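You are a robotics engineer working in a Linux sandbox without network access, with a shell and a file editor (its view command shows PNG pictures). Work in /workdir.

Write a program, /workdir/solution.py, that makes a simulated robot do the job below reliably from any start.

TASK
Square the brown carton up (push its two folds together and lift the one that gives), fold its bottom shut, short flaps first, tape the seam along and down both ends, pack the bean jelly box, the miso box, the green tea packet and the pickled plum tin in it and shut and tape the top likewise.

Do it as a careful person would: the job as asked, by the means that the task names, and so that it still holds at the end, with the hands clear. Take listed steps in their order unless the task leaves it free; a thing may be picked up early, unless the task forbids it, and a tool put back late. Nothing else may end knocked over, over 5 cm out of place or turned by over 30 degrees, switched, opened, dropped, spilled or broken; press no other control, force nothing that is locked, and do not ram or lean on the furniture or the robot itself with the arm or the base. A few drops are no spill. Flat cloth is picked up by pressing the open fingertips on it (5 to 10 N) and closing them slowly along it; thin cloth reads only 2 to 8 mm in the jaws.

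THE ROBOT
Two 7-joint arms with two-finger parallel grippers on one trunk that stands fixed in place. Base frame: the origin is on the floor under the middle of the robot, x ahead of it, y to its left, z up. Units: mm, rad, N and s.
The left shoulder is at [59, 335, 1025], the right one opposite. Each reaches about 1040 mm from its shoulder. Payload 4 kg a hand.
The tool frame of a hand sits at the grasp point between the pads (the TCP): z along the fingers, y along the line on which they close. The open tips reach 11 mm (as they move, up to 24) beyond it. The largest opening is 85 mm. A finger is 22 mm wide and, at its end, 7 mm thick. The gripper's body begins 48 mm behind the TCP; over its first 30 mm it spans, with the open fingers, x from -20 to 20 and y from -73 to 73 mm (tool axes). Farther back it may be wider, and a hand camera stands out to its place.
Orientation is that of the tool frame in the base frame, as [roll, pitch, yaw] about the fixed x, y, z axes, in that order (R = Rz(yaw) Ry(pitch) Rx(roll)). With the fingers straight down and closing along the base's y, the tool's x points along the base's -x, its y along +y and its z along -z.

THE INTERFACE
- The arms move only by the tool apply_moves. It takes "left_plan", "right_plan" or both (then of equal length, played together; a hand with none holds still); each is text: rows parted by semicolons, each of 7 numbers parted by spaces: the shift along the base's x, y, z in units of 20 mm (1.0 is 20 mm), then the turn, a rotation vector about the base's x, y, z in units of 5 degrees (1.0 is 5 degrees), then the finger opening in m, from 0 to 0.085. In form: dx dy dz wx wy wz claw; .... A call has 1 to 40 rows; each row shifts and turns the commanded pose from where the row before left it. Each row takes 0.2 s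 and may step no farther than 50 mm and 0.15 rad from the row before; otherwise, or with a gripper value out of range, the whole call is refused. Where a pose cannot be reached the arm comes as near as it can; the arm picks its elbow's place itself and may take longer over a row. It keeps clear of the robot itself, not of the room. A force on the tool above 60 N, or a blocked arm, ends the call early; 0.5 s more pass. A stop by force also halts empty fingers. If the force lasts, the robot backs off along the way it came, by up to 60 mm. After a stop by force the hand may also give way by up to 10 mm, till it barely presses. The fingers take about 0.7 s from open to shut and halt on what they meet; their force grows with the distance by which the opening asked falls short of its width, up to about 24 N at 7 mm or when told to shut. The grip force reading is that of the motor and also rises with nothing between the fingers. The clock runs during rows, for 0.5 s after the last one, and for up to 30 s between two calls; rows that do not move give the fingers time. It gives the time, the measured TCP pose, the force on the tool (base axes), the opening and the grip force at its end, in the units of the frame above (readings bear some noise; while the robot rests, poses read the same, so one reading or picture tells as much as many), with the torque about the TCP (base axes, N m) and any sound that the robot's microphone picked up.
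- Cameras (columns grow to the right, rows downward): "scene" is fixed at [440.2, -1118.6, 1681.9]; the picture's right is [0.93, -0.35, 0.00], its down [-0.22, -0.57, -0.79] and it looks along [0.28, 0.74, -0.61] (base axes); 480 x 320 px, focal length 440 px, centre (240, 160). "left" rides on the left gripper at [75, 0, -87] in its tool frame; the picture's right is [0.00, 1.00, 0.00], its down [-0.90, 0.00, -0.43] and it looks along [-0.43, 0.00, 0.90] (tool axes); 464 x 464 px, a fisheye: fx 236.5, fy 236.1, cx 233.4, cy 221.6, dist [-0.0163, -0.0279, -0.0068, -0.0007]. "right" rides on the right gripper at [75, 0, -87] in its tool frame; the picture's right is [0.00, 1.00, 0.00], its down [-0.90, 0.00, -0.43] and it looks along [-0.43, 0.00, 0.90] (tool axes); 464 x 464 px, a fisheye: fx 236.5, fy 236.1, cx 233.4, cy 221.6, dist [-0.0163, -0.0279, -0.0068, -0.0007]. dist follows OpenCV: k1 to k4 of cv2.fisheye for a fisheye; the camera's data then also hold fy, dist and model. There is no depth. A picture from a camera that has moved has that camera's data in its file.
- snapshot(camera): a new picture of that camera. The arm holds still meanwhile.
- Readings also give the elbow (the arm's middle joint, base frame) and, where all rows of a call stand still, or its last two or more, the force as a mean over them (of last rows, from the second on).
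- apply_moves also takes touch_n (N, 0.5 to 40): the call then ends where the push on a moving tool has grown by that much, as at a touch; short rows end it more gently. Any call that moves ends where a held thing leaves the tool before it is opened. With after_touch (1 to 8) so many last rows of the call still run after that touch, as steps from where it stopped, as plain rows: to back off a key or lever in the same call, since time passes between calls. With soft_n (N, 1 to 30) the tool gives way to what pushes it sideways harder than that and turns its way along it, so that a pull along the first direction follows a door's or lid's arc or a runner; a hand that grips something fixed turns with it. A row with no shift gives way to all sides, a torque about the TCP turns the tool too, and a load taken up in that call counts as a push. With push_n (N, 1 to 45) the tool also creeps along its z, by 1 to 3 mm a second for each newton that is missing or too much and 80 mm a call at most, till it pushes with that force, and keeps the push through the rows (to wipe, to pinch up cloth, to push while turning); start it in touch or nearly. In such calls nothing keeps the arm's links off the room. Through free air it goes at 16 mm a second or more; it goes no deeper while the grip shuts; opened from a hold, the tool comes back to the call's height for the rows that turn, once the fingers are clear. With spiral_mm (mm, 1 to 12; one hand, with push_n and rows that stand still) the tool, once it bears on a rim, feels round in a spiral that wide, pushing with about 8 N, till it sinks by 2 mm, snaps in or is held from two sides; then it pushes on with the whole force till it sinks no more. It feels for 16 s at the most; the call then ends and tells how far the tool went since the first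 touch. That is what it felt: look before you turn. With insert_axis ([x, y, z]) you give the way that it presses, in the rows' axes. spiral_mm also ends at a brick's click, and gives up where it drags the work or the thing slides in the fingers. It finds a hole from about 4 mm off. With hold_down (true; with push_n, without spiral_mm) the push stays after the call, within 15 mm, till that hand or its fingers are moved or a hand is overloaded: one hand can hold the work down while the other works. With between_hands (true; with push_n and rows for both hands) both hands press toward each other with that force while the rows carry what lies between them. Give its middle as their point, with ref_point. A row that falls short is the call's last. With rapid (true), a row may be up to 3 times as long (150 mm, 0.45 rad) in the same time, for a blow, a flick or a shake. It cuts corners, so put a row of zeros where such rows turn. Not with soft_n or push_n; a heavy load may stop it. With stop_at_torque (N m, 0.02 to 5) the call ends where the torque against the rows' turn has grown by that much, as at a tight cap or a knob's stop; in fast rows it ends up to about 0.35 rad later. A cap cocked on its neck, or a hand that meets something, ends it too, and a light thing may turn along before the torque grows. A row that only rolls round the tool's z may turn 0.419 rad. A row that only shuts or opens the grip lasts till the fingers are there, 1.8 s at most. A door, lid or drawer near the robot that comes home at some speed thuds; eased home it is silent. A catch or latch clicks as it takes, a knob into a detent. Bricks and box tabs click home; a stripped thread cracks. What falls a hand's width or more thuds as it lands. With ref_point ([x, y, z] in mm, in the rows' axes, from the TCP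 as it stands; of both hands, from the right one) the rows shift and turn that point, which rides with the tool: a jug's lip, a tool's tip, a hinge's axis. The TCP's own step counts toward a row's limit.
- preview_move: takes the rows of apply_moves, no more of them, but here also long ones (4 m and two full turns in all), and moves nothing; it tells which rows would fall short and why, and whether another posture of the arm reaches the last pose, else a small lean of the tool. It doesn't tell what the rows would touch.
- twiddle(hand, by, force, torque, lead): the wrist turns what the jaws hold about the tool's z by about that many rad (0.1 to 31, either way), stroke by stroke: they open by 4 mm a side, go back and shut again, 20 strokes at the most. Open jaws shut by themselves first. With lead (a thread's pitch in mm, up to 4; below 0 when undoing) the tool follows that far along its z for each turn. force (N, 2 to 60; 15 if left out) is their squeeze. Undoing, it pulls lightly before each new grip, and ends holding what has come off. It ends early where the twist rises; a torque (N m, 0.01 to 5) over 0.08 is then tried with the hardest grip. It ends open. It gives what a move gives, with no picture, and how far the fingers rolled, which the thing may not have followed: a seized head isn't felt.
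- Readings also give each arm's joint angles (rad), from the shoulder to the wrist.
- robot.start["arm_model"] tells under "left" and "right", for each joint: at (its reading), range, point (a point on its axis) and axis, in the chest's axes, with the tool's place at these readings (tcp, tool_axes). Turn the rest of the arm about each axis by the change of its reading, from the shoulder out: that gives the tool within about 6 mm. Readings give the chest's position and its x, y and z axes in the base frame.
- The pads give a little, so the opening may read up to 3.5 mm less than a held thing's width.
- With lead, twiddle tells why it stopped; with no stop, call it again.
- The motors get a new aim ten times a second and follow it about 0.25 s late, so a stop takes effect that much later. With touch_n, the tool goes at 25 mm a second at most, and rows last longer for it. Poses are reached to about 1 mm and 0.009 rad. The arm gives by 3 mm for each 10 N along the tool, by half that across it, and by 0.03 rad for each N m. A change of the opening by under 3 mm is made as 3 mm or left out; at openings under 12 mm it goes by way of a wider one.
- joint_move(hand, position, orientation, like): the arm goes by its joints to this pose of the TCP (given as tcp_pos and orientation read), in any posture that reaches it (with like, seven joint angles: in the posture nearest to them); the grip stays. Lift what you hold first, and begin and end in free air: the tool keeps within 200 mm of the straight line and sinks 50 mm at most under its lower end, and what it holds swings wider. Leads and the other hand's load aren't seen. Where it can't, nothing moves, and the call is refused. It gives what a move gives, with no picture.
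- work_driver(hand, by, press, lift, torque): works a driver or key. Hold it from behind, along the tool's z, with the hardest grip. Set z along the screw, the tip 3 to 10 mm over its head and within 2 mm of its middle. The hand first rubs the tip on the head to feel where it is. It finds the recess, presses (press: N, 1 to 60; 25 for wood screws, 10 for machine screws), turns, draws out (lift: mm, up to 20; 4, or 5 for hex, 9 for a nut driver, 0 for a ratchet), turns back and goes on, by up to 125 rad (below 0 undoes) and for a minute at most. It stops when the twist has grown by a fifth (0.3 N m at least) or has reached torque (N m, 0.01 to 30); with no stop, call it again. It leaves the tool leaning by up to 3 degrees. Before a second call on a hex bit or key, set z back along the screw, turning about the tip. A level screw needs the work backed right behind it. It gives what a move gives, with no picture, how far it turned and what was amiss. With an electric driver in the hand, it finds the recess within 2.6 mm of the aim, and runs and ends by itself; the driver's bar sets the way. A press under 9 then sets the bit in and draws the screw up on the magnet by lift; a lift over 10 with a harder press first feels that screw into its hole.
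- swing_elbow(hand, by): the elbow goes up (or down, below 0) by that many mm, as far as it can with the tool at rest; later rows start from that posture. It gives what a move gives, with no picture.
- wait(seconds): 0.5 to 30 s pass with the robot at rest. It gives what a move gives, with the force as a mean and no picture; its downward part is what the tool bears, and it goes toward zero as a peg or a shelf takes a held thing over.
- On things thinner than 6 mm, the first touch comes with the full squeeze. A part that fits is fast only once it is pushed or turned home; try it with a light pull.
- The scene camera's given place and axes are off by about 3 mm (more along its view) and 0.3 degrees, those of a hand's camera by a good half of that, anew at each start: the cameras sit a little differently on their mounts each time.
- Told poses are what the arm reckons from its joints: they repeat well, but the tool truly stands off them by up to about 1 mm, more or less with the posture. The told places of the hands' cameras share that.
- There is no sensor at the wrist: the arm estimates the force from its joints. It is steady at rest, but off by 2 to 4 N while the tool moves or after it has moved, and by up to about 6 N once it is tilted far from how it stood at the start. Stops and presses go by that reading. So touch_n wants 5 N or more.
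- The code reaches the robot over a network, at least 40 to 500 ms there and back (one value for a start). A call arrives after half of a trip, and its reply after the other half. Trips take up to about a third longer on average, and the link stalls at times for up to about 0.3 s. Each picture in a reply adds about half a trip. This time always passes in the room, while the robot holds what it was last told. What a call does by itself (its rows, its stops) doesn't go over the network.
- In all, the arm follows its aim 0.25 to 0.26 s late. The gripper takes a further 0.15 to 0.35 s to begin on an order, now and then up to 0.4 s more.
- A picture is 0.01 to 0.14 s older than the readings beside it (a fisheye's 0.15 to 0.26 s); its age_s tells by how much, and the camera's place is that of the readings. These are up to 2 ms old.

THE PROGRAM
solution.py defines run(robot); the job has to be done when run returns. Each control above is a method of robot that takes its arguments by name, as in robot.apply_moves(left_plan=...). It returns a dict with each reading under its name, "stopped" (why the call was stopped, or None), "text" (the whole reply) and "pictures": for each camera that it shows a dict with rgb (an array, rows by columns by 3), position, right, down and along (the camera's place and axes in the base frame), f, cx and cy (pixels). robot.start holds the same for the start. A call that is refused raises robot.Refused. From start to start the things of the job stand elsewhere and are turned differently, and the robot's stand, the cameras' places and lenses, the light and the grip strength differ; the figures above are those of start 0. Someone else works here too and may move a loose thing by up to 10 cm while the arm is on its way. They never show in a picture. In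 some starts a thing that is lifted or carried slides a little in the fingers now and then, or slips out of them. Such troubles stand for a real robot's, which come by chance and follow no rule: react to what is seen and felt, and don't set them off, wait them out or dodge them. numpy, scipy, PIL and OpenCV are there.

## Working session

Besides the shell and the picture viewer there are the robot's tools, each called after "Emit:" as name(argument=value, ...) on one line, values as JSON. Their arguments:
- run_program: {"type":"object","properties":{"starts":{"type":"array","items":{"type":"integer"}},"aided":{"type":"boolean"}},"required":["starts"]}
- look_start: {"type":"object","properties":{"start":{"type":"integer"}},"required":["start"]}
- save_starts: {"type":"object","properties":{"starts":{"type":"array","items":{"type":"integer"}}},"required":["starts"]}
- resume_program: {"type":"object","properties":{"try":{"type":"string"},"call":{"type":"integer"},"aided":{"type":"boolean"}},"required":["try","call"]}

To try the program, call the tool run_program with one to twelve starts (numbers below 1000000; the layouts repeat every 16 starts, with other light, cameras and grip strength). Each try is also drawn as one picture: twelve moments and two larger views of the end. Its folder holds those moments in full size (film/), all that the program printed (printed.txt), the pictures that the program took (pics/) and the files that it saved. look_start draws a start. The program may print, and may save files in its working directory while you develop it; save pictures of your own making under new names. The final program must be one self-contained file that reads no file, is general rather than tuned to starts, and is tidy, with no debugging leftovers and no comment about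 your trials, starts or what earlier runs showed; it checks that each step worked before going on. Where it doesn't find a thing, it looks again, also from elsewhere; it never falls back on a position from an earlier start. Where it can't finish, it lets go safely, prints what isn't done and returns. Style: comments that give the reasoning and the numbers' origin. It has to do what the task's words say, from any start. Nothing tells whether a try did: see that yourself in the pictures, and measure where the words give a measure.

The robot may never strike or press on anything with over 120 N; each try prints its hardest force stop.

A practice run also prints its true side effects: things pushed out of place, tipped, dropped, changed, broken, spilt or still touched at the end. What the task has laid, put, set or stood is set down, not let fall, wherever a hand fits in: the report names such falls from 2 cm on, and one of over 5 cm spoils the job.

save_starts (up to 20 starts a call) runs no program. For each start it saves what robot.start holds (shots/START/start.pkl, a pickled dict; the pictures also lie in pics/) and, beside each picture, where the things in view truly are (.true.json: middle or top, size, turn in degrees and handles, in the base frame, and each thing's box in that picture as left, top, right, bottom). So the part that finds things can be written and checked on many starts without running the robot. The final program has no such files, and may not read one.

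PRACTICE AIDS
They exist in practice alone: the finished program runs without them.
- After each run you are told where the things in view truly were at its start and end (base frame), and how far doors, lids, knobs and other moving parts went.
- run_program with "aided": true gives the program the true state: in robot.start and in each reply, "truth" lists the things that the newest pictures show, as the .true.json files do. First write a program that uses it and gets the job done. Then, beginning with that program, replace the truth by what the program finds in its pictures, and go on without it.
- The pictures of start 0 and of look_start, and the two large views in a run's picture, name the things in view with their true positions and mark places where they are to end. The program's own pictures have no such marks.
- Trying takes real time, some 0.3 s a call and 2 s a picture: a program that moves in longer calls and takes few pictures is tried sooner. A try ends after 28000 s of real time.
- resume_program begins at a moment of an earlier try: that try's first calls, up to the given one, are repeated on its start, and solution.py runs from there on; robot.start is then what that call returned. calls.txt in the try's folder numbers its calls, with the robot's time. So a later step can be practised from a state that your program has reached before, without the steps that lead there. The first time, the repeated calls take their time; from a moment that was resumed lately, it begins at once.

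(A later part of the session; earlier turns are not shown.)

Emit:
run_program(starts=[115,100,101,102,103,104,105,106,107,108,109,110], aided=true)

```text
start 115: the program ran to its end; ended at 216 s after 84 calls; force stops 0; side effects: none; picture: runs/053_start115/film.png
truly, at the start (base frame, mm): bean jelly box middle [642.0, -309.0, 758.0], turned -26.0 degrees; brown carton inside top [391.0, -584.0, 818.0], turned -150.0 degrees; miso box middle [572.0, -361.0, 764.0], turned -26.0 degrees; green tea packet middle [535.0, -435.0, 762.0], turned -26.0 degrees; pickled plum tin middle [638.0, -443.0, 765.0], turned -26.0 degrees; brown carton left wall middle [444.0, -604.0, 748.0], turned to 2.0 degrees (shut 90.0, open 0.0); brown carton left bottom flap middle [401.0, -531.0, 748.0], turned to 0.0 degrees (shut 90.0, open 0.0); brown carton left top flap middle [487.0, -678.0, 748.0], turned to 0.0 degrees (shut 90.0, open 0.0); brown carton front bottom flap middle [369.0, -545.0, 742.0], turned to 0.0 degrees (shut 90.0, open 0.0); brown carton front top flap middle [459.0, -699.0, 742.0], turned to 0.0 degrees (shut 90.0, open 0.0); brown carton back wall middle [284.0, -698.0, 751.0], turned to 178.0 degrees (shut 90.0, open 0.0); brown carton back bottom flap middle [240.0, -621.0, 751.0], turned to 0.0 degrees (shut 90.0, open 0.0); brown carton back top flap middle [329.0, -775.0, 751.0], turned to 0.0 degrees (shut 90.0, open 0.0); green tray middle [606.0, -383.0, 747.0], turned -26.0 degrees; brown carton right wall middle [254.0, -716.0, 744.0], turned to 2.0 degrees (shut 90.0, open 0.0); brown carton right bottom flap middle [211.0, -642.0, 744.0], turned to -0.0 degrees (shut 90.0, open 0.0)
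truly, at the end (base frame, mm): brown carton middle [393.0, -485.0, 866.0], turned 163.0 degrees; bean jelly box middle [642.0, -309.0, 758.0], turned -26.0 degrees; brown carton inside top [371.0, -558.0, 911.0], turned 163.0 degrees; miso box middle [572.0, -361.0, 764.0], turned -26.0 degrees; green tea packet middle [535.0, -435.0, 762.0], turned -26.0 degrees; pickled plum tin middle [638.0, -443.0, 765.0], turned -26.0 degrees; brown carton left bottom flap middle [442.0, -580.0, 927.0], turned to 68.8 degrees (shut 90.0, open 0.0); brown carton back bottom flap middle [344.0, -631.0, 955.0], turned to 0.0 degrees (shut 90.0, open 0.0); brown carton front bottom flap middle [393.0, -485.0, 955.0], turned to 0.1 degrees (shut 90.0, open 0.0); brown carton right bottom flap middle [262.0, -525.0, 951.0], turned to -0.0 degrees (shut 90.0, open 0.0); brown carton left wall middle [476.0, -591.0, 866.0], turned to 88.5 degrees (shut 90.0, open 0.0); brown carton back wall middle [344.0, -631.0, 866.0], turned to 91.5 degrees (shut 90.0, open 0.0); brown carton right wall middle [262.0, -525.0, 866.0], turned to 88.5 degrees (shut 90.0, open 0.0); brown carton left top flap middle [476.0, -591.0, 782.0], turned to -0.0 degrees (shut 90.0, open 0.0); brown carton back top flap middle [344.0, -630.0, 778.0], turned to 0.5 degrees (shut 90.0, open 0.0); brown carton front top flap middle [393.0, -486.0, 778.0], turned to 0.9 degrees (shut 90.0, open 0.0)
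truly, parts that move: brown carton left wall turns from 90 (shut) to 0 (open) degrees: 2 at the start, 2 to 135.1 on the way, 88.5 at the end; brown carton left bottom flap turns from 90 (shut) to 0 (open) degrees: 0 at the start, 0 to 116 on the way, 68.8 at the end; brown carton left top flap turns from 90 (shut) to 0 (open) degrees: 0 at the start, 0 to 0 on the way, -0 at the end; brown carton front bottom flap turns from 90 (shut) to 0 (open) degrees: 0 at the start, -0.1 to 0.2 on the way, 0.1 at the end; brown carton front top flap turns from 90 (shut) to 0 (open) degrees: 0 at the start, 0 to 0.9 on the way, 0.9 at the end; brown carton back wall turns from 90 (shut) to 0 (open) degrees: 178 at the start, 45 to 178 on the way, 91.5 at the end; brown carton back bottom flap turns from 90 (shut) to 0 (open) degrees: 0 at the start, 0 to 0 on the way, 0 at the end; brown carton back top flap turns from 90 (shut) to 0 (open) degrees: 0 at the start, 0 to 0.6 on the way, 0.5 at the end

start 100: the program ran to its end; ended at 103 s after 31 calls; force stops 0; side effects: none; picture: runs/053_start100/film.png
truly, at the start (base frame, mm): bean jelly box middle [741.0, 259.0, 758.0], turned -91.0 degrees; brown carton inside top [613.0, -27.0, 818.0], turned -94.0 degrees; miso box middle [664.0, 301.0, 764.0], turned -91.0 degrees; green tea packet middle [582.0, 302.0, 762.0], turned -91.0 degrees; pickled plum tin middle [618.0, 205.0, 765.0], turned -91.0 degrees; brown carton back bottom flap middle [558.0, -173.0, 751.0], turned to 0.0 degrees (shut 90.0, open 0.0); brown carton front bottom flap middle [569.0, -24.0, 742.0], turned to 0.0 degrees (shut 90.0, open 0.0); brown carton left bottom flap middle [575.0, 11.0, 748.0], turned to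 0.0 degrees (shut 90.0, open 0.0); green tray middle [659.0, 261.0, 747.0], turned -91.0 degrees; brown carton back wall middle [647.0, -180.0, 751.0], turned to 178.0 degrees (shut 90.0, open 0.0); brown carton left wall middle [660.0, 5.0, 748.0], turned to 2.0 degrees (shut 90.0, open 0.0); brown carton back top flap middle [735.0, -186.0, 751.0], turned to 0.0 degrees (shut 90.0, open 0.0); brown carton front top flap middle [746.0, -36.0, 742.0], turned to 0.0 degrees (shut 90.0, open 0.0); brown carton left top flap middle [745.0, -1.0, 748.0], turned to 0.0 degrees (shut 90.0, open 0.0)
truly, at the end (base frame, mm): brown carton middle [658.0, -38.0, 742.0], turned -94.0 degrees; bean jelly box middle [741.0, 259.0, 758.0], turned -91.0 degrees; miso box middle [664.0, 301.0, 764.0], turned -91.0 degrees; green tea packet middle [582.0, 302.0, 762.0], turned -91.0 degrees; pickled plum tin middle [618.0, 205.0, 765.0], turned -91.0 degrees; brown carton left wall middle [665.0, 75.0, 819.0], turned to 91.0 degrees (shut 90.0, open 0.0); brown carton left top flap middle [750.0, 69.0, 819.0], turned to -0.0 degrees (shut 90.0, open 0.0); brown carton left bottom flap middle [581.0, 81.0, 819.0], turned to -0.0 degrees (shut 90.0, open 0.0); brown carton right wall middle [650.0, -148.0, 819.0], turned to 91.0 degrees (shut 90.0, open 0.0); brown carton back wall middle [658.0, -35.0, 895.0], turned to 89.0 degrees (shut 90.0, open 0.0); brown carton right top flap middle [735.0, -154.0, 819.0], turned to 0.0 degrees (shut 90.0, open 0.0); brown carton right bottom flap middle [565.0, -143.0, 819.0], turned to 0.0 degrees (shut 90.0, open 0.0); brown carton back top flap middle [746.0, -42.0, 895.0], turned to 0.0 degrees (shut 90.0, open 0.0); brown carton back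 bottom flap middle [569.0, -29.0, 895.0], turned to 0.0 degrees (shut 90.0, open 0.0); green tray middle [659.0, 261.0, 747.0], turned -91.0 degrees; brown carton front top flap middle [746.0, -44.0, 742.0], turned to 0.1 degrees (shut 90.0, open 0.0)
truly, parts that move: brown carton back bottom flap turns from 90 (shut) to 0 (open) degrees: 0 at the start, 0 to 0 on the way, 0 at the end; brown carton front bottom flap turns from 90 (shut) to 0 (open) degrees: 0 at the start, 0 to 0.1 on the way, 0.1 at the end; brown carton left bottom flap turns from 90 (shut) to 0 (open) degrees: 0 at the start, 0 to 0 on the way, -0 at the end; brown carton back wall turns from 90 (shut) to 0 (open) degrees: 178 at the start, 45 to 178 on the way, 89 at the end; brown carton left wall turns from 90 (shut) to 0 (open) degrees: 2 at the start, 2 to 135 on the way, 91 at the end; brown carton back top flap turns from 90 (shut) to 0 (open) degrees: 0 at the start, 0 to 0 on the way, 0 at the end; brown carton front top flap turns from 90 (shut) to 0 (open) degrees: 0 at the start, 0 to 0.1 on the way, 0.1 at the end; brown carton left top flap turns from 90 (shut) to 0 (open) degrees: 0 at the start, 0 to 0 on the way, -0 at the end

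start 101: the program ran to its end; ended at 391 s after 167 calls; force stops 0; side effects: none; picture: runs/053_start101/film.png
truly, at the start (base frame, mm): bean jelly box middle [723.0, 153.0, 758.0], turned -91.0 degrees; brown carton inside top [642.0, -87.0, 818.0], turned -82.0 degrees; miso box middle [646.0, 194.0, 764.0], turned -91.0 degrees; green tea packet middle [564.0, 195.0, 762.0], turned -91.0 degrees; pickled plum tin middle [601.0, 98.0, 765.0], turned -91.0 degrees; brown carton back bottom flap middle [619.0, -241.0, 751.0], turned to 0.0 degrees (shut 90.0, open 0.0); brown carton front bottom flap middle [598.0, -93.0, 742.0], turned to 0.0 degrees (shut 90.0, open 0.0); brown carton left bottom flap middle [597.0, -57.0, 748.0], turned to 0.0 degrees (shut 90.0, open 0.0); brown carton back wall middle [707.0, -229.0, 751.0], turned to 178.0 degrees (shut 90.0, open 0.0); brown carton left wall middle [681.0, -46.0, 748.0], turned to 2.0 degrees (shut 90.0, open 0.0); green tray middle [641.0, 154.0, 747.0], turned -91.0 degrees; brown carton back top flap middle [795.0, -217.0, 751.0], turned to 0.0 degrees (shut 90.0, open 0.0); brown carton front top flap middle [774.0, -68.0, 742.0], turned to 0.0 degrees (shut 90.0, open 0.0); brown carton left top flap middle [765.0, -34.0, 748.0], turned to 0.0 degrees (shut 90.0, open 0.0); red tape gun middle [723.0, -473.0, 769.0], turned -13.0 degrees
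truly, at the end (base frame, mm): brown carton middle [557.0, -185.0, 866.0], turned -45.0 degrees; bean jelly box middle [723.0, 153.0, 758.0], turned -91.0 degrees; brown carton inside top [611.0, -130.0, 911.0], turned -45.0 degrees; miso box middle [646.0, 194.0, 764.0], turned -91.0 degrees; green tea packet middle [564.0, 195.0, 762.0], turned -91.0 degrees; pickled plum tin middle [571.0, 103.0, 765.0], turned -90.0 degrees; brown carton front bottom flap middle [557.0, -185.0, 955.0], turned to -0.0 degrees (shut 90.0, open 0.0); brown carton left bottom flap middle [532.0, -51.0, 951.0], turned to 0.2 degrees (shut 90.0, open 0.0); brown carton right bottom flap middle [690.0, -209.0, 951.0], turned to 0.3 degrees (shut 90.0, open 0.0); brown carton back bottom flap middle [665.0, -76.0, 955.0], turned to 0.0 degrees (shut 90.0, open 0.0); brown carton left wall middle [532.0, -51.0, 866.0], turned to 90.2 degrees (shut 90.0, open 0.0); brown carton right wall middle [690.0, -209.0, 866.0], turned to 90.2 degrees (shut 90.0, open 0.0); brown carton back wall middle [665.0, -76.0, 866.0], turned to 89.8 degrees (shut 90.0, open 0.0); brown carton front top flap middle [557.0, -184.0, 778.0], turned to 1.3 degrees (shut 90.0, open 0.0); brown carton left top flap middle [532.0, -51.0, 782.0], turned to -0.0 degrees (shut 90.0, open 0.0); brown carton right top flap middle [690.0, -209.0, 782.0], turned to 0.0 degrees (shut 90.0, open 0.0)
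truly, parts that move: brown carton back bottom flap turns from 90 (shut) to 0 (open) degrees: 0 at the start, 0 to 0 on the way, 0 at the end; brown carton front bottom flap turns from 90 (shut) to 0 (open) degrees: 0 at the start, 0 to 0.2 on the way, -0 at the end; brown carton left bottom flap turns from 90 (shut) to 0 (open) degrees: 0 at the start, 0 to 0.3 on the way, 0.2 at the end; brown carton back wall turns from 90 (shut) to 0 (open) degrees: 178 at the start, 45 to 178 on the way, 89.8 at the end; brown carton left wall turns from 90 (shut) to 0 (open) degrees: 2 at the start, 2 to 135 on the way, 90.2 at the end; brown carton back top flap turns from 90 (shut) to 0 (open) degrees: 0 at the start, 0 to 0.5 on the way, 0.5 at the end; brown carton front top flap turns from 90 (shut) to 0 (open) degrees: 0 at the start, 0 to 1.3 on the way, 1.3 at the end; brown carton left top flap turns from 90 (shut) to 0 (open) degrees: 0 at the start, 0 to 0 on the way, -0 at the end

start 102: the program ran to its end; ended at 113 s after 26 calls; force stops 0; side effects: none; picture: runs/053_start102/film.png
truly, at the start (base frame, mm): bean jelly box middle [728.0, 142.0, 758.0], turned -92.0 degrees; brown carton inside top [625.0, -87.0, 818.0], turned -100.0 degrees; miso box middle [651.0, 184.0, 764.0], turned -92.0 degrees; green tea packet middle [569.0, 187.0, 762.0], turned -92.0 degrees; pickled plum tin middle [604.0, 90.0, 765.0], turned -92.0 degrees; brown carton back bottom flap middle [555.0, -227.0, 751.0], turned to 0.0 degrees (shut 90.0, open 0.0); brown carton front bottom flap middle [581.0, -79.0, 742.0], turned to 0.0 degrees (shut 90.0, open 0.0); brown carton back wall middle [642.0, -243.0, 751.0], turned to 178.0 degrees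 (shut 90.0, open 0.0); brown carton left bottom flap middle [592.0, -46.0, 748.0], turned to 0.0 degrees (shut 90.0, open 0.0); green tray middle [646.0, 144.0, 747.0], turned -92.0 degrees; brown carton left wall middle [675.0, -61.0, 748.0], turned to 2.0 degrees (shut 90.0, open 0.0); brown carton back top flap middle [730.0, -258.0, 751.0], turned to 0.0 degrees (shut 90.0, open 0.0); brown carton front top flap middle [756.0, -111.0, 742.0], turned to 0.0 degrees (shut 90.0, open 0.0); brown carton left top flap middle [759.0, -76.0, 748.0], turned to 0.0 degrees (shut 90.0, open 0.0); red tape gun middle [688.0, -453.0, 769.0], turned -4.0 degrees
truly, at the end (base frame, mm): bean jelly box middle [737.0, 138.0, 758.0], turned -96.0 degrees; brown carton inside top [638.0, -64.0, 818.0], turned -99.0 degrees; miso box middle [664.0, 186.0, 764.0], turned -96.0 degrees; green tea packet middle [582.0, 195.0, 762.0], turned -96.0 degrees; pickled plum tin middle [610.0, 96.0, 765.0], turned -96.0 degrees; brown carton left wall middle [687.0, -36.0, 748.0], turned to 2.0 degrees (shut 90.0, open 0.0); brown carton left top flap middle [771.0, -49.0, 748.0], turned to 0.1 degrees (shut 90.0, open 0.0); brown carton left bottom flap middle [603.0, -23.0, 748.0], turned to 0.1 degrees (shut 90.0, open 0.0); red tape gun middle [688.0, -453.0, 769.0], turned -4.0 degrees; green tray middle [656.0, 147.0, 747.0], turned -96.0 degrees; brown carton back wall middle [660.0, -219.0, 751.0], turned to 178.0 degrees (shut 90.0, open 0.0); brown carton front top flap middle [770.0, -84.0, 742.0], turned to 0.1 degrees (shut 90.0, open 0.0); brown carton front bottom flap middle [594.0, -58.0, 742.0], turned to 0.1 degrees (shut 90.0, open 0.0); brown carton right top flap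 middle [738.0, -266.0, 744.0], turned to 0.0 degrees (shut 90.0, open 0.0); brown carton back bottom flap middle [572.0, -206.0, 751.0], turned to 0.3 degrees (shut 90.0, open 0.0); brown carton back top flap middle [747.0, -232.0, 751.0], turned to 0.3 degrees (shut 90.0, open 0.0)
truly, parts that move: brown carton back bottom flap turns from 90 (shut) to 0 (open) degrees: 0 at the start, 0 to 0.3 on the way, 0.3 at the end; brown carton front bottom flap turns from 90 (shut) to 0 (open) degrees: 0 at the start, 0 to 0.3 on the way, 0.1 at the end; brown carton back wall turns from 90 (shut) to 0 (open) degrees: 178 at the start, 178 to 178 on the way, 178 at the end; brown carton left bottom flap turns from 90 (shut) to 0 (open) degrees: 0 at the start, -0.1 to 0.1 on the way, 0.1 at the end; brown carton left wall turns from 90 (shut) to 0 (open) degrees: 2 at the start, 2 to 2 on the way, 2 at the end; brown carton back top flap turns from 90 (shut) to 0 (open) degrees: 0 at the start, 0 to 0.3 on the way, 0.3 at the end; brown carton front top flap turns from 90 (shut) to 0 (open) degrees: 0 at the start, 0 to 0.2 on the way, 0.1 at the end; brown carton left top flap turns from 90 (shut) to 0 (open) degrees: 0 at the start, 0 to 0.1 on the way, 0.1 at the end

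start 103: the program ran to its end; ended at 175 s after 63 calls; force stops 0; side effects: none; picture: runs/053_start103/film.png
truly, at the start (base frame, mm): bean jelly box middle [564.0, 171.0, 758.0], turned 100.0 degrees; brown carton inside top [635.0, -105.0, 818.0], turned -90.0 degrees; miso box middle [648.0, 145.0, 764.0], turned 100.0 degrees; green tea packet middle [729.0, 159.0, 762.0], turned 100.0 degrees; pickled plum tin middle [675.0, 247.0, 765.0], turned 100.0 degrees; green tray middle [645.0, 185.0, 747.0], turned 100.0 degrees; brown carton left bottom flap middle [595.0, -70.0, 748.0], turned to 0.0 degrees (shut 90.0, open 0.0); brown carton front bottom flap middle [591.0, -105.0, 742.0], turned to 0.0 degrees (shut 90.0, open 0.0); brown carton back bottom flap middle [591.0, -255.0, 751.0], turned to 0.0 degrees (shut 90.0, open 0.0); brown carton left wall middle [680.0, -70.0, 748.0], turned to 2.0 degrees (shut 90.0, open 0.0); brown carton back wall middle [680.0, -255.0, 751.0], turned to 178.0 degrees (shut 90.0, open 0.0)
truly, at the end (base frame, mm): brown carton middle [558.0, -172.0, 866.0], turned -41.0 degrees; bean jelly box middle [564.0, 171.0, 758.0], turned 100.0 degrees; brown carton inside top [609.0, -115.0, 911.0], turned -41.0 degrees; miso box middle [648.0, 145.0, 764.0], turned 100.0 degrees; green tea packet middle [729.0, 159.0, 762.0], turned 100.0 degrees; pickled plum tin middle [675.0, 247.0, 765.0], turned 100.0 degrees; brown carton left bottom flap middle [529.0, -45.0, 951.0], turned to -0.0 degrees (shut 90.0, open 0.0); brown carton right bottom flap middle [697.0, -193.0, 951.0], turned to 0.0 degrees (shut 90.0, open 0.0); brown carton front bottom flap middle [558.0, -172.0, 955.0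], turned to -0.1 degrees (shut 90.0, open 0.0); brown carton back bottom flap middle [669.0, -65.0, 955.0], turned to 0.0 degrees (shut 90.0, open 0.0); brown carton left wall middle [529.0, -45.0, 866.0], turned to 85.2 degrees (shut 90.0, open 0.0); brown carton right wall middle [698.0, -192.0, 866.0], turned to 85.2 degrees (shut 90.0, open 0.0); brown carton back wall middle [669.0, -65.0, 866.0], turned to 94.8 degrees (shut 90.0, open 0.0); brown carton left top flap middle [529.0, -45.0, 782.0], turned to -0.0 degrees (shut 90.0, open 0.0); brown carton right top flap middle [697.0, -193.0, 782.0], turned to 0.0 degrees (shut 90.0, open 0.0); brown carton front top flap middle [559.0, -172.0, 778.0], turned to 0.9 degrees (shut 90.0, open 0.0)
truly, parts that move: brown carton left bottom flap turns from 90 (shut) to 0 (open) degrees: 0 at the start, 0 to 0 on the way, -0 at the end; brown carton front bottom flap turns from 90 (shut) to 0 (open) degrees: 0 at the start, -0.1 to 0.2 on the way, -0.1 at the end; brown carton back bottom flap turns from 90 (shut) to 0 (open) degrees: 0 at the start, 0 to 0 on the way, 0 at the end; brown carton left wall turns from 90 (shut) to 0 (open) degrees: 2 at the start, 2 to 135 on the way, 85.2 at the end; brown carton back wall turns from 90 (shut) to 0 (open) degrees: 178 at the start, 45 to 178 on the way, 94.8 at the end; brown carton left top flap turns from 90 (shut) to 0 (open) degrees: 0 at the start, 0 to 0 on the way, -0 at the end; brown carton front top flap turns from 90 (shut) to 0 (open) degrees: 0 at the start, 0 to 1 on the way, 0.9 at the end; brown carton back top flap turns from 90 (shut) to 0 (open) degrees: 0 at the start, -0.1 to 0.2 on the way, 0.2 at the end

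start 104: the program ran to its end; ended at 242 s after 84 calls; force stops 0; side effects: none; picture: runs/053_start104/film.png
truly, at the start (base frame, mm): bean jelly box middle [666.0, -284.0, 758.0], turned -57.0 degrees; brown carton inside top [398.0, -538.0, 818.0], turned -159.0 degrees; miso box middle [579.0, -293.0, 764.0], turned -57.0 degrees; green tea packet middle [510.0, -338.0, 762.0], turned -57.0 degrees; pickled plum tin middle [594.0, -398.0, 765.0], turned -57.0 degrees; brown carton left bottom flap middle [416.0, -488.0, 748.0], turned to 0.0 degrees (shut 90.0, open 0.0); brown carton left wall middle [447.0, -567.0, 748.0], turned to 2.0 degrees (shut 90.0, open 0.0); brown carton front bottom flap middle [382.0, -497.0, 742.0], turned to 0.0 degrees (shut 90.0, open 0.0); brown carton left top flap middle [478.0, -646.0, 748.0], turned to 0.0 degrees (shut 90.0, open 0.0); brown carton back bottom flap middle [242.0, -552.0, 751.0], turned to 0.0 degrees (shut 90.0, open 0.0); brown carton front top flap middle [447.0, -663.0, 742.0], turned to 0.0 degrees (shut 90.0, open 0.0); brown carton back wall middle [275.0, -635.0, 751.0], turned to 178.0 degrees (shut 90.0, open 0.0); brown carton right bottom flap middle [211.0, -569.0, 744.0], turned to -0.0 degrees (shut 90.0, open 0.0); brown carton right wall middle [242.0, -648.0, 744.0], turned to 2.0 degrees (shut 90.0, open 0.0); brown carton back top flap middle [307.0, -717.0, 751.0], turned to 0.0 degrees (shut 90.0, open 0.0); green tray middle [598.0, -329.0, 747.0], turned -57.0 degrees
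truly, at the end (base frame, mm): brown carton middle [369.0, -439.0, 866.0], turned 170.0 degrees; bean jelly box middle [666.0, -284.0, 758.0], turned -57.0 degrees; brown carton inside top [356.0, -514.0, 911.0], turned 170.0 degrees; miso box middle [579.0, -293.0, 764.0], turned -57.0 degrees; green tea packet middle [510.0, -338.0, 762.0], turned -57.0 degrees; pickled plum tin middle [594.0, -398.0, 765.0], turned -57.0 degrees; brown carton back bottom flap middle [341.0, -590.0, 955.0], turned to 0.0 degrees (shut 90.0, open 0.0); brown carton left bottom flap middle [430.0, -527.0, 927.0], turned to 69.2 degrees (shut 90.0, open 0.0); brown carton front bottom flap middle [369.0, -439.0, 955.0], turned to 0.3 degrees (shut 90.0, open 0.0); brown carton right bottom flap middle [245.0, -495.0, 951.0], turned to -0.0 degrees (shut 90.0, open 0.0); brown carton back wall middle [341.0, -590.0, 866.0], turned to 90.6 degrees (shut 90.0, open 0.0); brown carton left wall middle [466.0, -534.0, 866.0], turned to 89.4 degrees (shut 90.0, open 0.0); brown carton right wall middle [245.0, -495.0, 866.0], turned to 89.4 degrees (shut 90.0, open 0.0); brown carton left top flap middle [466.0, -534.0, 782.0], turned to -0.0 degrees (shut 90.0, open 0.0); brown carton back top flap middle [342.0, -590.0, 778.0], turned to 0.4 degrees (shut 90.0, open 0.0); brown carton front top flap middle [369.0, -439.0, 778.0], turned to 1.0 degrees (shut 90.0, open 0.0)
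truly, parts that move: brown carton left bottom flap turns from 90 (shut) to 0 (open) degrees: 0 at the start, 0 to 116.3 on the way, 69.2 at the end; brown carton left wall turns from 90 (shut) to 0 (open) degrees: 2 at the start, 2 to 135.1 on the way, 89.4 at the end; brown carton front bottom flap turns from 90 (shut) to 0 (open) degrees: 0 at the start, 0 to 0.3 on the way, 0.3 at the end; brown carton left top flap turns from 90 (shut) to 0 (open) degrees: 0 at the start, 0 to 0 on the way, -0 at the end; brown carton back bottom flap turns from 90 (shut) to 0 (open) degrees: 0 at the start, 0 to 0 on the way, 0 at the end; brown carton front top flap turns from 90 (shut) to 0 (open) degrees: 0 at the start, 0 to 1 on the way, 1 at the end; brown carton back wall turns from 90 (shut) to 0 (open) degrees: 178 at the start, 45 to 178 on the way, 90.6 at the end; brown carton right bottom flap turns from 90 (shut) to 0 (open) degrees: -0 at the start, -0 to -0 on the way, -0 at the end

start 105: the program ran to its end; ended at 204 s after 72 calls; force stops 0; side effects: none; picture: runs/053_start105/film.png
truly, at the start (base frame, mm): bean jelly box middle [731.0, 135.0, 758.0], turned -89.0 degrees; brown carton inside top [629.0, -141.0, 818.0], turned -85.0 degrees; miso box middle [652.0, 174.0, 764.0], turned -89.0 degrees; green tea packet middle [570.0, 172.0, 762.0], turned -89.0 degrees; pickled plum tin middle [611.0, 77.0, 765.0], turned -89.0 degrees; brown carton back bottom flap middle [598.0, -295.0, 751.0], turned to 0.0 degrees (shut 90.0, open 0.0); brown carton right bottom flap middle [605.0, -329.0, 744.0], turned to -0.0 degrees (shut 90.0, open 0.0); brown carton back wall middle [687.0, -287.0, 751.0], turned to 178.0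 degrees (shut 90.0, open 0.0); brown carton front bottom flap middle [585.0, -145.0, 742.0], turned to 0.0 degrees (shut 90.0, open 0.0); brown carton left bottom flap middle [586.0, -110.0, 748.0], turned to 0.0 degrees (shut 90.0, open 0.0); red tape gun middle [699.0, -475.0, 769.0], turned -22.0 degrees; brown carton back top flap middle [775.0, -279.0, 751.0], turned to 0.0 degrees (shut 90.0, open 0.0); brown carton left wall middle [671.0, -103.0, 748.0], turned to 2.0 degrees (shut 90.0, open 0.0); green tray middle [649.0, 134.0, 747.0], turned -89.0 degrees; brown carton front top flap middle [762.0, -130.0, 742.0], turned to 0.0 degrees (shut 90.0, open 0.0); brown carton left top flap middle [755.0, -95.0, 748.0], turned to 0.0 degrees (shut 90.0, open 0.0)
truly, at the end (base frame, mm): brown carton middle [551.0, -204.0, 866.0], turned -48.0 degrees; bean jelly box middle [731.0, 135.0, 758.0], turned -89.0 degrees; brown carton inside top [608.0, -153.0, 911.0], turned -48.0 degrees; miso box middle [652.0, 174.0, 764.0], turned -89.0 degrees; green tea packet middle [570.0, 172.0, 762.0], turned -89.0 degrees; pickled plum tin middle [611.0, 77.0, 765.0], turned -89.0 degrees; brown carton back bottom flap middle [667.0, -103.0, 955.0], turned to 0.0 degrees (shut 90.0, open 0.0); brown carton right bottom flap middle [660.0, -210.0, 927.0], turned to 68.9 degrees (shut 90.0, open 0.0); brown carton front bottom flap middle [551.0, -204.0, 955.0], turned to 0.7 degrees (shut 90.0, open 0.0); brown carton left bottom flap middle [534.0, -70.0, 951.0], turned to -0.2 degrees (shut 90.0, open 0.0); brown carton right wall middle [684.0, -237.0, 866.0], turned to 89.1 degrees (shut 90.0, open 0.0); brown carton back wall middle [667.0, -103.0, 866.0], turned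 to 90.9 degrees (shut 90.0, open 0.0); brown carton left wall middle [534.0, -70.0, 866.0], turned to 89.1 degrees (shut 90.0, open 0.0); brown carton right top flap middle [684.0, -237.0, 782.0], turned to 0.0 degrees (shut 90.0, open 0.0); brown carton back top flap middle [666.0, -103.0, 778.0], turned to 0.8 degrees (shut 90.0, open 0.0); brown carton front top flap middle [551.0, -204.0, 778.0], turned to 0.8 degrees (shut 90.0, open 0.0)
truly, parts that move: brown carton back bottom flap turns from 90 (shut) to 0 (open) degrees: 0 at the start, 0 to 0 on the way, 0 at the end; brown carton right bottom flap turns from 90 (shut) to 0 (open) degrees: -0 at the start, -0 to 115.8 on the way, 68.9 at the end; brown carton back wall turns from 90 (shut) to 0 (open) degrees: 178 at the start, 45 to 178 on the way, 90.9 at the end; brown carton front bottom flap turns from 90 (shut) to 0 (open) degrees: 0 at the start, 0 to 0.8 on the way, 0.7 at the end; brown carton left bottom flap turns from 90 (shut) to 0 (open) degrees: 0 at the start, -0.2 to 0 on the way, -0.2 at the end; brown carton back top flap turns from 90 (shut) to 0 (open) degrees: 0 at the start, 0 to 0.9 on the way, 0.8 at the end; brown carton left wall turns from 90 (shut) to 0 (open) degrees: 2 at the start, 2 to 135 on the way, 89.1 at the end; brown carton front top flap turns from 90 (shut) to 0 (open) degrees: 0 at the start, 0 to 0.8 on the way, 0.8 at the end

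start 106: the program ran to its end; ended at 95 s after 26 calls; force stops 0; side effects: none; picture: runs/053_start106/film.png
truly, at the start (base frame, mm): bean jelly box middle [436.0, 598.0, 758.0], turned -46.0 degrees; brown carton inside top [520.0, 316.0, 818.0], turned -28.0 degrees; miso box middle [352.0, 573.0, 764.0], turned -46.0 degrees; green tea packet middle [293.0, 516.0, 762.0], turned -46.0 degrees; pickled plum tin middle [388.0, 473.0, 765.0], turned -46.0 degrees; green tray middle [377.0, 541.0, 747.0], turned -46.0 degrees; brown carton left top flap middle [549.0, 447.0, 748.0], turned to 0.0 degrees (shut 90.0, open 0.0); brown carton left wall middle [509.0, 372.0, 748.0], turned to 2.0 degrees (shut 90.0, open 0.0); brown carton front top flap middle [582.0, 434.0, 742.0], turned to 0.0 degrees (shut 90.0, open 0.0); brown carton left bottom flap middle [470.0, 296.0, 748.0], turned to 0.0 degrees (shut 90.0, open 0.0); tea towel middle [504.0, 763.0, 757.0], its own corners [[440.0, 880.0, 741.0], [486.0, 794.0, 741.0], [492.0, 620.0, 741.0], [617.0, 796.0, 741.0]], 30% lying open; brown carton front bottom flap middle [499.0, 277.0, 742.0], turned to 0.0 degrees (shut 90.0, open 0.0); brown carton back bottom flap middle [632.0, 207.0, 751.0], turned to 0.0 degrees (shut 90.0, open 0.0)
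truly, at the end (base frame, mm): bean jelly box middle [436.0, 598.0, 758.0], turned -46.0 degrees; miso box middle [352.0, 573.0, 764.0], turned -46.0 degrees; green tea packet middle [293.0, 516.0, 762.0], turned -46.0 degrees; pickled plum tin middle [388.0, 473.0, 765.0], turned -46.0 degrees; brown carton right bottom flap middle [627.0, 197.0, 819.0], turned to 0.0 degrees (shut 90.0, open 0.0); brown carton left wall middle [477.0, 383.0, 819.0], turned to 91.5 degrees (shut 90.0, open 0.0); brown carton back bottom flap middle [527.0, 251.0, 895.0], turned to 0.0 degrees (shut 90.0, open 0.0); brown carton left top flap middle [519.0, 456.0, 819.0], turned to -0.0 degrees (shut 90.0, open 0.0); brown carton right wall middle [670.0, 270.0, 819.0], turned to 91.5 degrees (shut 90.0, open 0.0); brown carton back wall middle [571.0, 328.0, 895.0], turned to 88.5 degrees (shut 90.0, open 0.0); brown carton left bottom flap middle [434.0, 310.0, 819.0], turned to -0.0 degrees (shut 90.0, open 0.0); brown carton back top flap middle [616.0, 404.0, 895.0], turned to 0.0 degrees (shut 90.0, open 0.0); brown carton right top flap middle [713.0, 343.0, 819.0], turned to 0.0 degrees (shut 90.0, open 0.0); green tray middle [377.0, 541.0, 747.0], turned -46.0 degrees; brown carton front bottom flap middle [530.0, 249.0, 743.0], turned to 1.3 degrees (shut 90.0, open 0.0); red tape gun middle [858.0, 145.0, 769.0], turned 61.0 degrees
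truly, parts that move: brown carton left top flap turns from 90 (shut) to 0 (open) degrees: 0 at the start, 0 to 0 on the way, -0 at the end; brown carton left wall turns from 90 (shut) to 0 (open) degrees: 2 at the start, 2 to 135 on the way, 91.5 at the end; brown carton front top flap turns from 90 (shut) to 0 (open) degrees: 0 at the start, 0 to 0 on the way, 0 at the end; brown carton left bottom flap turns from 90 (shut) to 0 (open) degrees: 0 at the start, 0 to 0 on the way, -0 at the end; brown carton front bottom flap turns from 90 (shut) to 0 (open) degrees: 0 at the start, 0 to 1.3 on the way, 1.3 at the end; brown carton back bottom flap turns from 90 (shut) to 0 (open) degrees: 0 at the start, 0 to 0 on the way, 0 at the end; brown carton back wall turns from 90 (shut) to 0 (open) degrees: 178 at the start, 45 to 178 on the way, 88.5 at the end; brown carton back top flap turns from 90 (shut) to 0 (open) degrees: 0 at the start, 0 to 0 on the way, 0 at the end

start 107: the program ran to its end; ended at 114 s after 30 calls; force stops 0; side effects: none; picture: runs/053_start107/film.png
truly, at the start (base frame, mm): bean jelly box middle [482.0, 620.0, 758.0], turned -47.0 degrees; brown carton inside top [604.0, 382.0, 818.0], turned -53.0 degrees; miso box middle [397.0, 596.0, 764.0], turned -47.0 degrees; green tea packet middle [337.0, 540.0, 762.0], turned -47.0 degrees; pickled plum tin middle [431.0, 496.0, 765.0], turned -47.0 degrees; green tray middle [422.0, 564.0, 747.0], turned -47.0 degrees; brown carton left bottom flap middle [551.0, 386.0, 748.0], turned to 0.0 degrees (shut 90.0, open 0.0); brown carton left wall middle [619.0, 437.0, 748.0], turned to 2.0 degrees (shut 90.0, open 0.0); brown carton front bottom flap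 middle [569.0, 355.0, 742.0], turned to 0.0 degrees (shut 90.0, open 0.0); brown carton left top flap middle [686.0, 488.0, 748.0], turned to 0.0 degrees (shut 90.0, open 0.0); brown carton front top flap middle [711.0, 462.0, 742.0], turned to 0.0 degrees (shut 90.0, open 0.0); brown carton back bottom flap middle [659.0, 235.0, 751.0], turned to 0.0 degrees (shut 90.0, open 0.0); tea towel middle [539.0, 798.0, 757.0], its own corners [[476.0, 916.0, 741.0], [522.0, 830.0, 741.0], [527.0, 655.0, 741.0], [652.0, 832.0, 741.0]], 30% lying open; brown carton right bottom flap middle [683.0, 210.0, 744.0], turned to -0.0 degrees (shut 90.0, open 0.0)
truly, at the end (base frame, mm): bean jelly box middle [482.0, 620.0, 758.0], turned -47.0 degrees; miso box middle [397.0, 596.0, 764.0], turned -47.0 degrees; green tea packet middle [337.0, 540.0, 762.0], turned -47.0 degrees; pickled plum tin middle [431.0, 496.0, 765.0], turned -47.0 degrees; brown carton left wall middle [597.0, 463.0, 819.0], turned to 91.1 degrees (shut 90.0, open 0.0); brown carton right bottom flap middle [653.0, 231.0, 819.0], turned to 0.0 degrees (shut 90.0, open 0.0); brown carton right wall middle [724.0, 279.0, 819.0], turned to 91.1 degrees (shut 90.0, open 0.0); brown carton back bottom flap middle [586.0, 322.0, 895.0], turned to 0.0 degrees (shut 90.0, open 0.0); brown carton left bottom flap middle [527.0, 415.0, 819.0], turned to -0.0 degrees (shut 90.0, open 0.0); brown carton back wall middle [659.0, 372.0, 895.0], turned to 88.9 degrees (shut 90.0, open 0.0); brown carton left top flap middle [667.0, 511.0, 819.0], turned to -0.0 degrees (shut 90.0, open 0.0); brown carton right top flap middle [794.0, 327.0, 819.0], turned to 0.0 degrees (shut 90.0, open 0.0); brown carton back top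 flap middle [733.0, 423.0, 895.0], turned to 0.0 degrees (shut 90.0, open 0.0); green tray middle [422.0, 564.0, 747.0], turned -47.0 degrees; brown carton front bottom flap middle [588.0, 320.0, 742.0], turned to 0.2 degrees (shut 90.0, open 0.0); red tape gun middle [900.0, 148.0, 769.0], turned 35.0 degrees
truly, parts that move: brown carton left bottom flap turns from 90 (shut) to 0 (open) degrees: 0 at the start, 0 to 0 on the way, -0 at the end; brown carton left wall turns from 90 (shut) to 0 (open) degrees: 2 at the start, 2 to 135 on the way, 91.1 at the end; brown carton front bottom flap turns from 90 (shut) to 0 (open) degrees: 0 at the start, 0 to 0.2 on the way, 0.2 at the end; brown carton left top flap turns from 90 (shut) to 0 (open) degrees: 0 at the start, 0 to 0 on the way, -0 at the end; brown carton front top flap turns from 90 (shut) to 0 (open) degrees: 0 at the start, 0 to 0.5 on the way, 0.5 at the end; brown carton back bottom flap turns from 90 (shut) to 0 (open) degrees: 0 at the start, 0 to 0 on the way, 0 at the end; brown carton right bottom flap turns from 90 (shut) to 0 (open) degrees: -0 at the start, -0 to -0 on the way, 0 at the end; brown carton back wall turns from 90 (shut) to 0 (open) degrees: 178 at the start, 45 to 178 on the way, 88.9 at the end

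start 108: the program ran to its end; ended at 57 s after 22 calls; force stops 0; side effects: none; picture: runs/053_start108/film.png
truly, at the start (base frame, mm): brown carton middle [377.0, -642.0, 742.0], turned -161.0 degrees; bean jelly box middle [600.0, -434.0, 758.0], turned -138.0 degrees; brown carton inside top [362.0, -600.0, 818.0], turned -161.0 degrees; miso box middle [578.0, -349.0, 764.0], turned -138.0 degrees; green tea packet middle [523.0, -288.0, 762.0], turned -138.0 degrees; pickled plum tin middle [477.0, -380.0, 765.0], turned -138.0 degrees; brown carton left bottom flap middle [382.0, -550.0, 748.0], turned to 0.0 degrees (shut 90.0, open 0.0); brown carton left wall middle [410.0, -630.0, 748.0], turned to 2.0 degrees (shut 90.0, open 0.0); brown carton front bottom flap middle [347.0, -558.0, 742.0], turned to 0.0 degrees (shut 90.0, open 0.0); brown carton left top flap middle [438.0, -710.0, 748.0], turned to 0.0 degrees (shut 90.0, open 0.0); brown carton front top flap middle [406.0, -726.0, 742.0], turned to 0.0 degrees (shut 90.0, open 0.0); brown carton back bottom flap middle [206.0, -607.0, 751.0], turned to 0.0 degrees (shut 90.0, open 0.0); brown carton back wall middle [235.0, -691.0, 751.0], turned to 178.0 degrees (shut 90.0, open 0.0); green tray middle [545.0, -373.0, 747.0], turned -138.0 degrees; brown carton back top flap middle [264.0, -775.0, 751.0], turned to 0.0 degrees (shut 90.0, open 0.0); brown carton right bottom flap middle [174.0, -622.0, 744.0], turned to -0.0 degrees (shut 90.0, open 0.0)
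truly, at the end (base frame, mm): bean jelly box middle [600.0, -434.0, 758.0], turned -138.0 degrees; brown carton inside top [281.0, -503.0, 818.0], turned -140.0 degrees; miso box middle [578.0, -349.0, 764.0], turned -138.0 degrees; green tea packet middle [523.0, -288.0, 762.0], turned -138.0 degrees; pickled plum tin middle [477.0, -380.0, 765.0], turned -138.0 degrees; brown carton front top flap middle [368.0, -604.0, 742.0], turned to -0.0 degrees (shut 90.0, open 0.0); brown carton left top flap middle [392.0, -578.0, 748.0], turned to 0.0 degrees (shut 90.0, open 0.0); brown carton back top flap middle [254.0, -701.0, 751.0], turned to 0.0 degrees (shut 90.0, open 0.0); brown carton left wall middle [337.0, -514.0, 748.0], turned to 2.0 degrees (shut 90.0, open 0.0); brown carton back wall middle [196.0, -634.0, 751.0], turned to 178.0 degrees (shut 90.0, open 0.0); brown carton left bottom flap middle [282.0, -449.0, 748.0], turned to 0.0 degrees (shut 90.0, open 0.0); brown carton front bottom flap middle [253.0, -469.0, 742.0], turned to 0.0 degrees (shut 90.0, open 0.0); brown carton back bottom flap middle [139.0, -566.0, 751.0], turned to 0.0 degrees (shut 90.0, open 0.0); green tray middle [545.0, -373.0, 747.0], turned -138.0 degrees; carton leaflet middle [638.0, -943.0, 873.0], turned -145.0 degrees; red tape gun middle [122.0, -889.0, 769.0], turned -54.0 degrees
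truly, parts that move: brown carton left bottom flap turns from 90 (shut) to 0 (open) degrees: 0 at the start, 0 to 0 on the way, 0 at the end; brown carton left wall turns from 90 (shut) to 0 (open) degrees: 2 at the start, 2 to 2 on the way, 2 at the end; brown carton front bottom flap turns from 90 (shut) to 0 (open) degrees: 0 at the start, 0 to 0 on the way, 0 at the end; brown carton left top flap turns from 90 (shut) to 0 (open) degrees: 0 at the start, 0 to 0 on the way, 0 at the end; brown carton front top flap turns from 90 (shut) to 0 (open) degrees: 0 at the start, 0 to 0 on the way, -0 at the end; brown carton back bottom flap turns from 90 (shut) to 0 (open) degrees: 0 at the start, 0 to 0 on the way, 0 at the end; brown carton back wall turns from 90 (shut) to 0 (open) degrees: 178 at the start, 178 to 178 on the way, 178 at the end; brown carton back top flap turns from 90 (shut) to 0 (open) degrees: 0 at the start, 0 to 0 on the way, 0 at the end

start 109: the program ran to its end; ended at 104 s after 26 calls; force stops 0; side effects: none; picture: runs/053_start109/film.png
truly, at the start (base frame, mm): brown carton middle [626.0, 336.0, 742.0], turned -45.0 degrees; bean jelly box middle [489.0, 560.0, 758.0], turned -45.0 degrees; brown carton inside top [594.0, 304.0, 818.0], turned -45.0 degrees; miso box middle [406.0, 533.0, 764.0], turned -45.0 degrees; green tea packet middle [348.0, 475.0, 762.0], turned -45.0 degrees; pickled plum tin middle [443.0, 434.0, 765.0], turned -45.0 degrees; green tray middle [431.0, 502.0, 747.0], turned -45.0 degrees; tea towel middle [539.0, 727.0, 757.0], its own corners [[476.0, 845.0, 741.0], [522.0, 759.0, 741.0], [527.0, 585.0, 741.0], [652.0, 761.0, 741.0]], 30% lying open; brown carton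 left top flap middle [661.0, 421.0, 748.0], turned to 0.0 degrees (shut 90.0, open 0.0); brown carton left wall middle [601.0, 361.0, 748.0], turned to 2.0 degrees (shut 90.0, open 0.0); brown carton front top flap middle [689.0, 399.0, 742.0], turned to 0.0 degrees (shut 90.0, open 0.0); brown carton left bottom flap middle [541.0, 301.0, 748.0], turned to 0.0 degrees (shut 90.0, open 0.0); brown carton front bottom flap middle [563.0, 273.0, 742.0], turned to 0.0 degrees (shut 90.0, open 0.0)
truly, at the end (base frame, mm): brown carton middle [676.0, 272.0, 742.0], turned -47.0 degrees; bean jelly box middle [489.0, 560.0, 758.0], turned -45.0 degrees; miso box middle [406.0, 533.0, 764.0], turned -45.0 degrees; green tea packet middle [348.0, 475.0, 762.0], turned -45.0 degrees; pickled plum tin middle [443.0, 434.0, 765.0], turned -45.0 degrees; brown carton left wall middle [599.0, 355.0, 819.0], turned to 90.7 degrees (shut 90.0, open 0.0); brown carton right bottom flap middle [688.0, 133.0, 819.0], turned to 0.0 degrees (shut 90.0, open 0.0); brown carton back bottom flap middle [609.0, 213.0, 895.0], turned to 0.0 degrees (shut 90.0, open 0.0); brown carton left top flap middle [662.0, 412.0, 819.0], turned to -0.0 degrees (shut 90.0, open 0.0); brown carton left bottom flap middle [537.0, 297.0, 819.0], turned to -0.0 degrees (shut 90.0, open 0.0); brown carton right wall middle [751.0, 190.0, 819.0], turned to 90.7 degrees (shut 90.0, open 0.0); brown carton back wall middle [674.0, 273.0, 895.0], turned to 89.3 degrees (shut 90.0, open 0.0); brown carton back top flap middle [740.0, 333.0, 895.0], turned to 0.0 degrees (shut 90.0, open 0.0); brown carton right top flap middle [813.0, 248.0, 819.0], turned to 0.0 degrees (shut 90.0, open 0.0); green tray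 middle [431.0, 502.0, 747.0], turned -45.0 degrees; brown carton front bottom flap middle [610.0, 212.0, 743.0], turned to 1.3 degrees (shut 90.0, open 0.0)
truly, parts that move: brown carton left top flap turns from 90 (shut) to 0 (open) degrees: 0 at the start, 0 to 0 on the way, -0 at the end; brown carton left wall turns from 90 (shut) to 0 (open) degrees: 2 at the start, 2 to 135 on the way, 90.7 at the end; brown carton front top flap turns from 90 (shut) to 0 (open) degrees: 0 at the start, 0 to 0 on the way, 0 at the end; brown carton left bottom flap turns from 90 (shut) to 0 (open) degrees: 0 at the start, 0 to 0 on the way, -0 at the end; brown carton front bottom flap turns from 90 (shut) to 0 (open) degrees: 0 at the start, 0 to 1.3 on the way, 1.3 at the end; brown carton right bottom flap turns from 90 (shut) to 0 (open) degrees: -0 at the start, -0 to -0 on the way, 0 at the end; brown carton back bottom flap turns from 90 (shut) to 0 (open) degrees: 0 at the start, 0 to 0 on the way, 0 at the end; brown carton back wall turns from 90 (shut) to 0 (open) degrees: 178 at the start, 45 to 178 on the way, 89.3 at the end

start 110: the program ran to its end; ended at 107 s after 41 calls; force stops 0; side effects: none; picture: runs/053_start110/film.png
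truly, at the start (base frame, mm): bean jelly box middle [737.0, 141.0, 758.0], turned -94.0 degrees; brown carton inside top [639.0, -112.0, 818.0], turned -93.0 degrees; miso box middle [662.0, 186.0, 764.0], turned -94.0 degrees; green tea packet middle [580.0, 191.0, 762.0], turned -94.0 degrees; pickled plum tin middle [612.0, 93.0, 765.0], turned -94.0 degrees; brown carton back bottom flap middle [588.0, -260.0, 751.0], turned to 0.0 degrees (shut 90.0, open 0.0); green tray middle [655.0, 146.0, 747.0], turned -94.0 degrees; brown carton front bottom flap middle [595.0, -110.0, 742.0], turned to 0.0 degrees (shut 90.0, open 0.0); brown carton back wall middle [677.0, -264.0, 751.0], turned to 178.0 degrees (shut 90.0, open 0.0); brown carton left bottom flap middle [601.0, -75.0, 748.0], turned to 0.0 degrees (shut 90.0, open 0.0); brown carton left wall middle [686.0, -79.0, 748.0], turned to 2.0 degrees (shut 90.0, open 0.0); brown carton back top flap middle [765.0, -268.0, 751.0], turned to 0.0 degrees (shut 90.0, open 0.0); red tape gun middle [717.0, -435.0, 769.0], turned -3.0 degrees; brown carton front top flap middle [773.0, -119.0, 742.0], turned to 0.0 degrees (shut 90.0, open 0.0); brown carton left top flap middle [771.0, -83.0, 748.0], turned to 0.0 degrees (shut 90.0, open 0.0)
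truly, at the end (base frame, mm): brown carton middle [681.0, -149.0, 742.0], turned -93.0 degrees; bean jelly box middle [737.0, 141.0, 758.0], turned -94.0 degrees; miso box middle [662.0, 186.0, 764.0], turned -94.0 degrees; green tea packet middle [580.0, 191.0, 762.0], turned -94.0 degrees; pickled plum tin middle [612.0, 93.0, 765.0], turned -94.0 degrees; brown carton left wall middle [687.0, -36.0, 819.0], turned to 91.1 degrees (shut 90.0, open 0.0); brown carton left bottom flap middle [602.0, -32.0, 819.0], turned to -0.0 degrees (shut 90.0, open 0.0); brown carton left top flap middle [772.0, -40.0, 819.0], turned to -0.0 degrees (shut 90.0, open 0.0); brown carton right wall middle [676.0, -259.0, 819.0], turned to 91.1 degrees (shut 90.0, open 0.0); brown carton back wall middle [682.0, -146.0, 895.0], turned to 88.9 degrees (shut 90.0, open 0.0); brown carton right bottom flap middle [591.0, -255.0, 819.0], turned to -0.0 degrees (shut 90.0, open 0.0); brown carton right top flap middle [761.0, -264.0, 819.0], turned to -0.2 degrees (shut 90.0, open 0.0); brown carton back bottom flap middle [593.0, -141.0, 895.0], turned to 0.0 degrees (shut 90.0, open 0.0); brown carton back top flap middle [770.0, -151.0, 895.0], turned to 0.0 degrees (shut 90.0, open 0.0); green tray middle [655.0, 146.0, 747.0], turned -94.0 degrees; red tape gun middle [716.0, -437.0, 769.0], turned -3.0 degrees
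truly, parts that move: brown carton back bottom flap turns from 90 (shut) to 0 (open) degrees: 0 at the start, 0 to 0 on the way, 0 at the end; brown carton front bottom flap turns from 90 (shut) to 0 (open) degrees: 0 at the start, 0 to 0.4 on the way, 0.4 at the end; brown carton back wall turns from 90 (shut) to 0 (open) degrees: 178 at the start, 45 to 178 on the way, 88.9 at the end; brown carton left bottom flap turns from 90 (shut) to 0 (open) degrees: 0 at the start, 0 to 0 on the way, -0 at the end; brown carton left wall turns from 90 (shut) to 0 (open) degrees: 2 at the start, 2 to 135 on the way, 91.1 at the end; brown carton back top flap turns from 90 (shut) to 0 (open) degrees: 0 at the start, 0 to 0 on the way, 0 at the end; brown carton front top flap turns from 90 (shut) to 0 (open) degrees: 0 at the start, 0 to 0.1 on the way, 0.1 at the end; brown carton left top flap turns from 90 (shut) to 0 (open) degrees: 0 at the start, 0 to 0 on the way, -0 at the end
```

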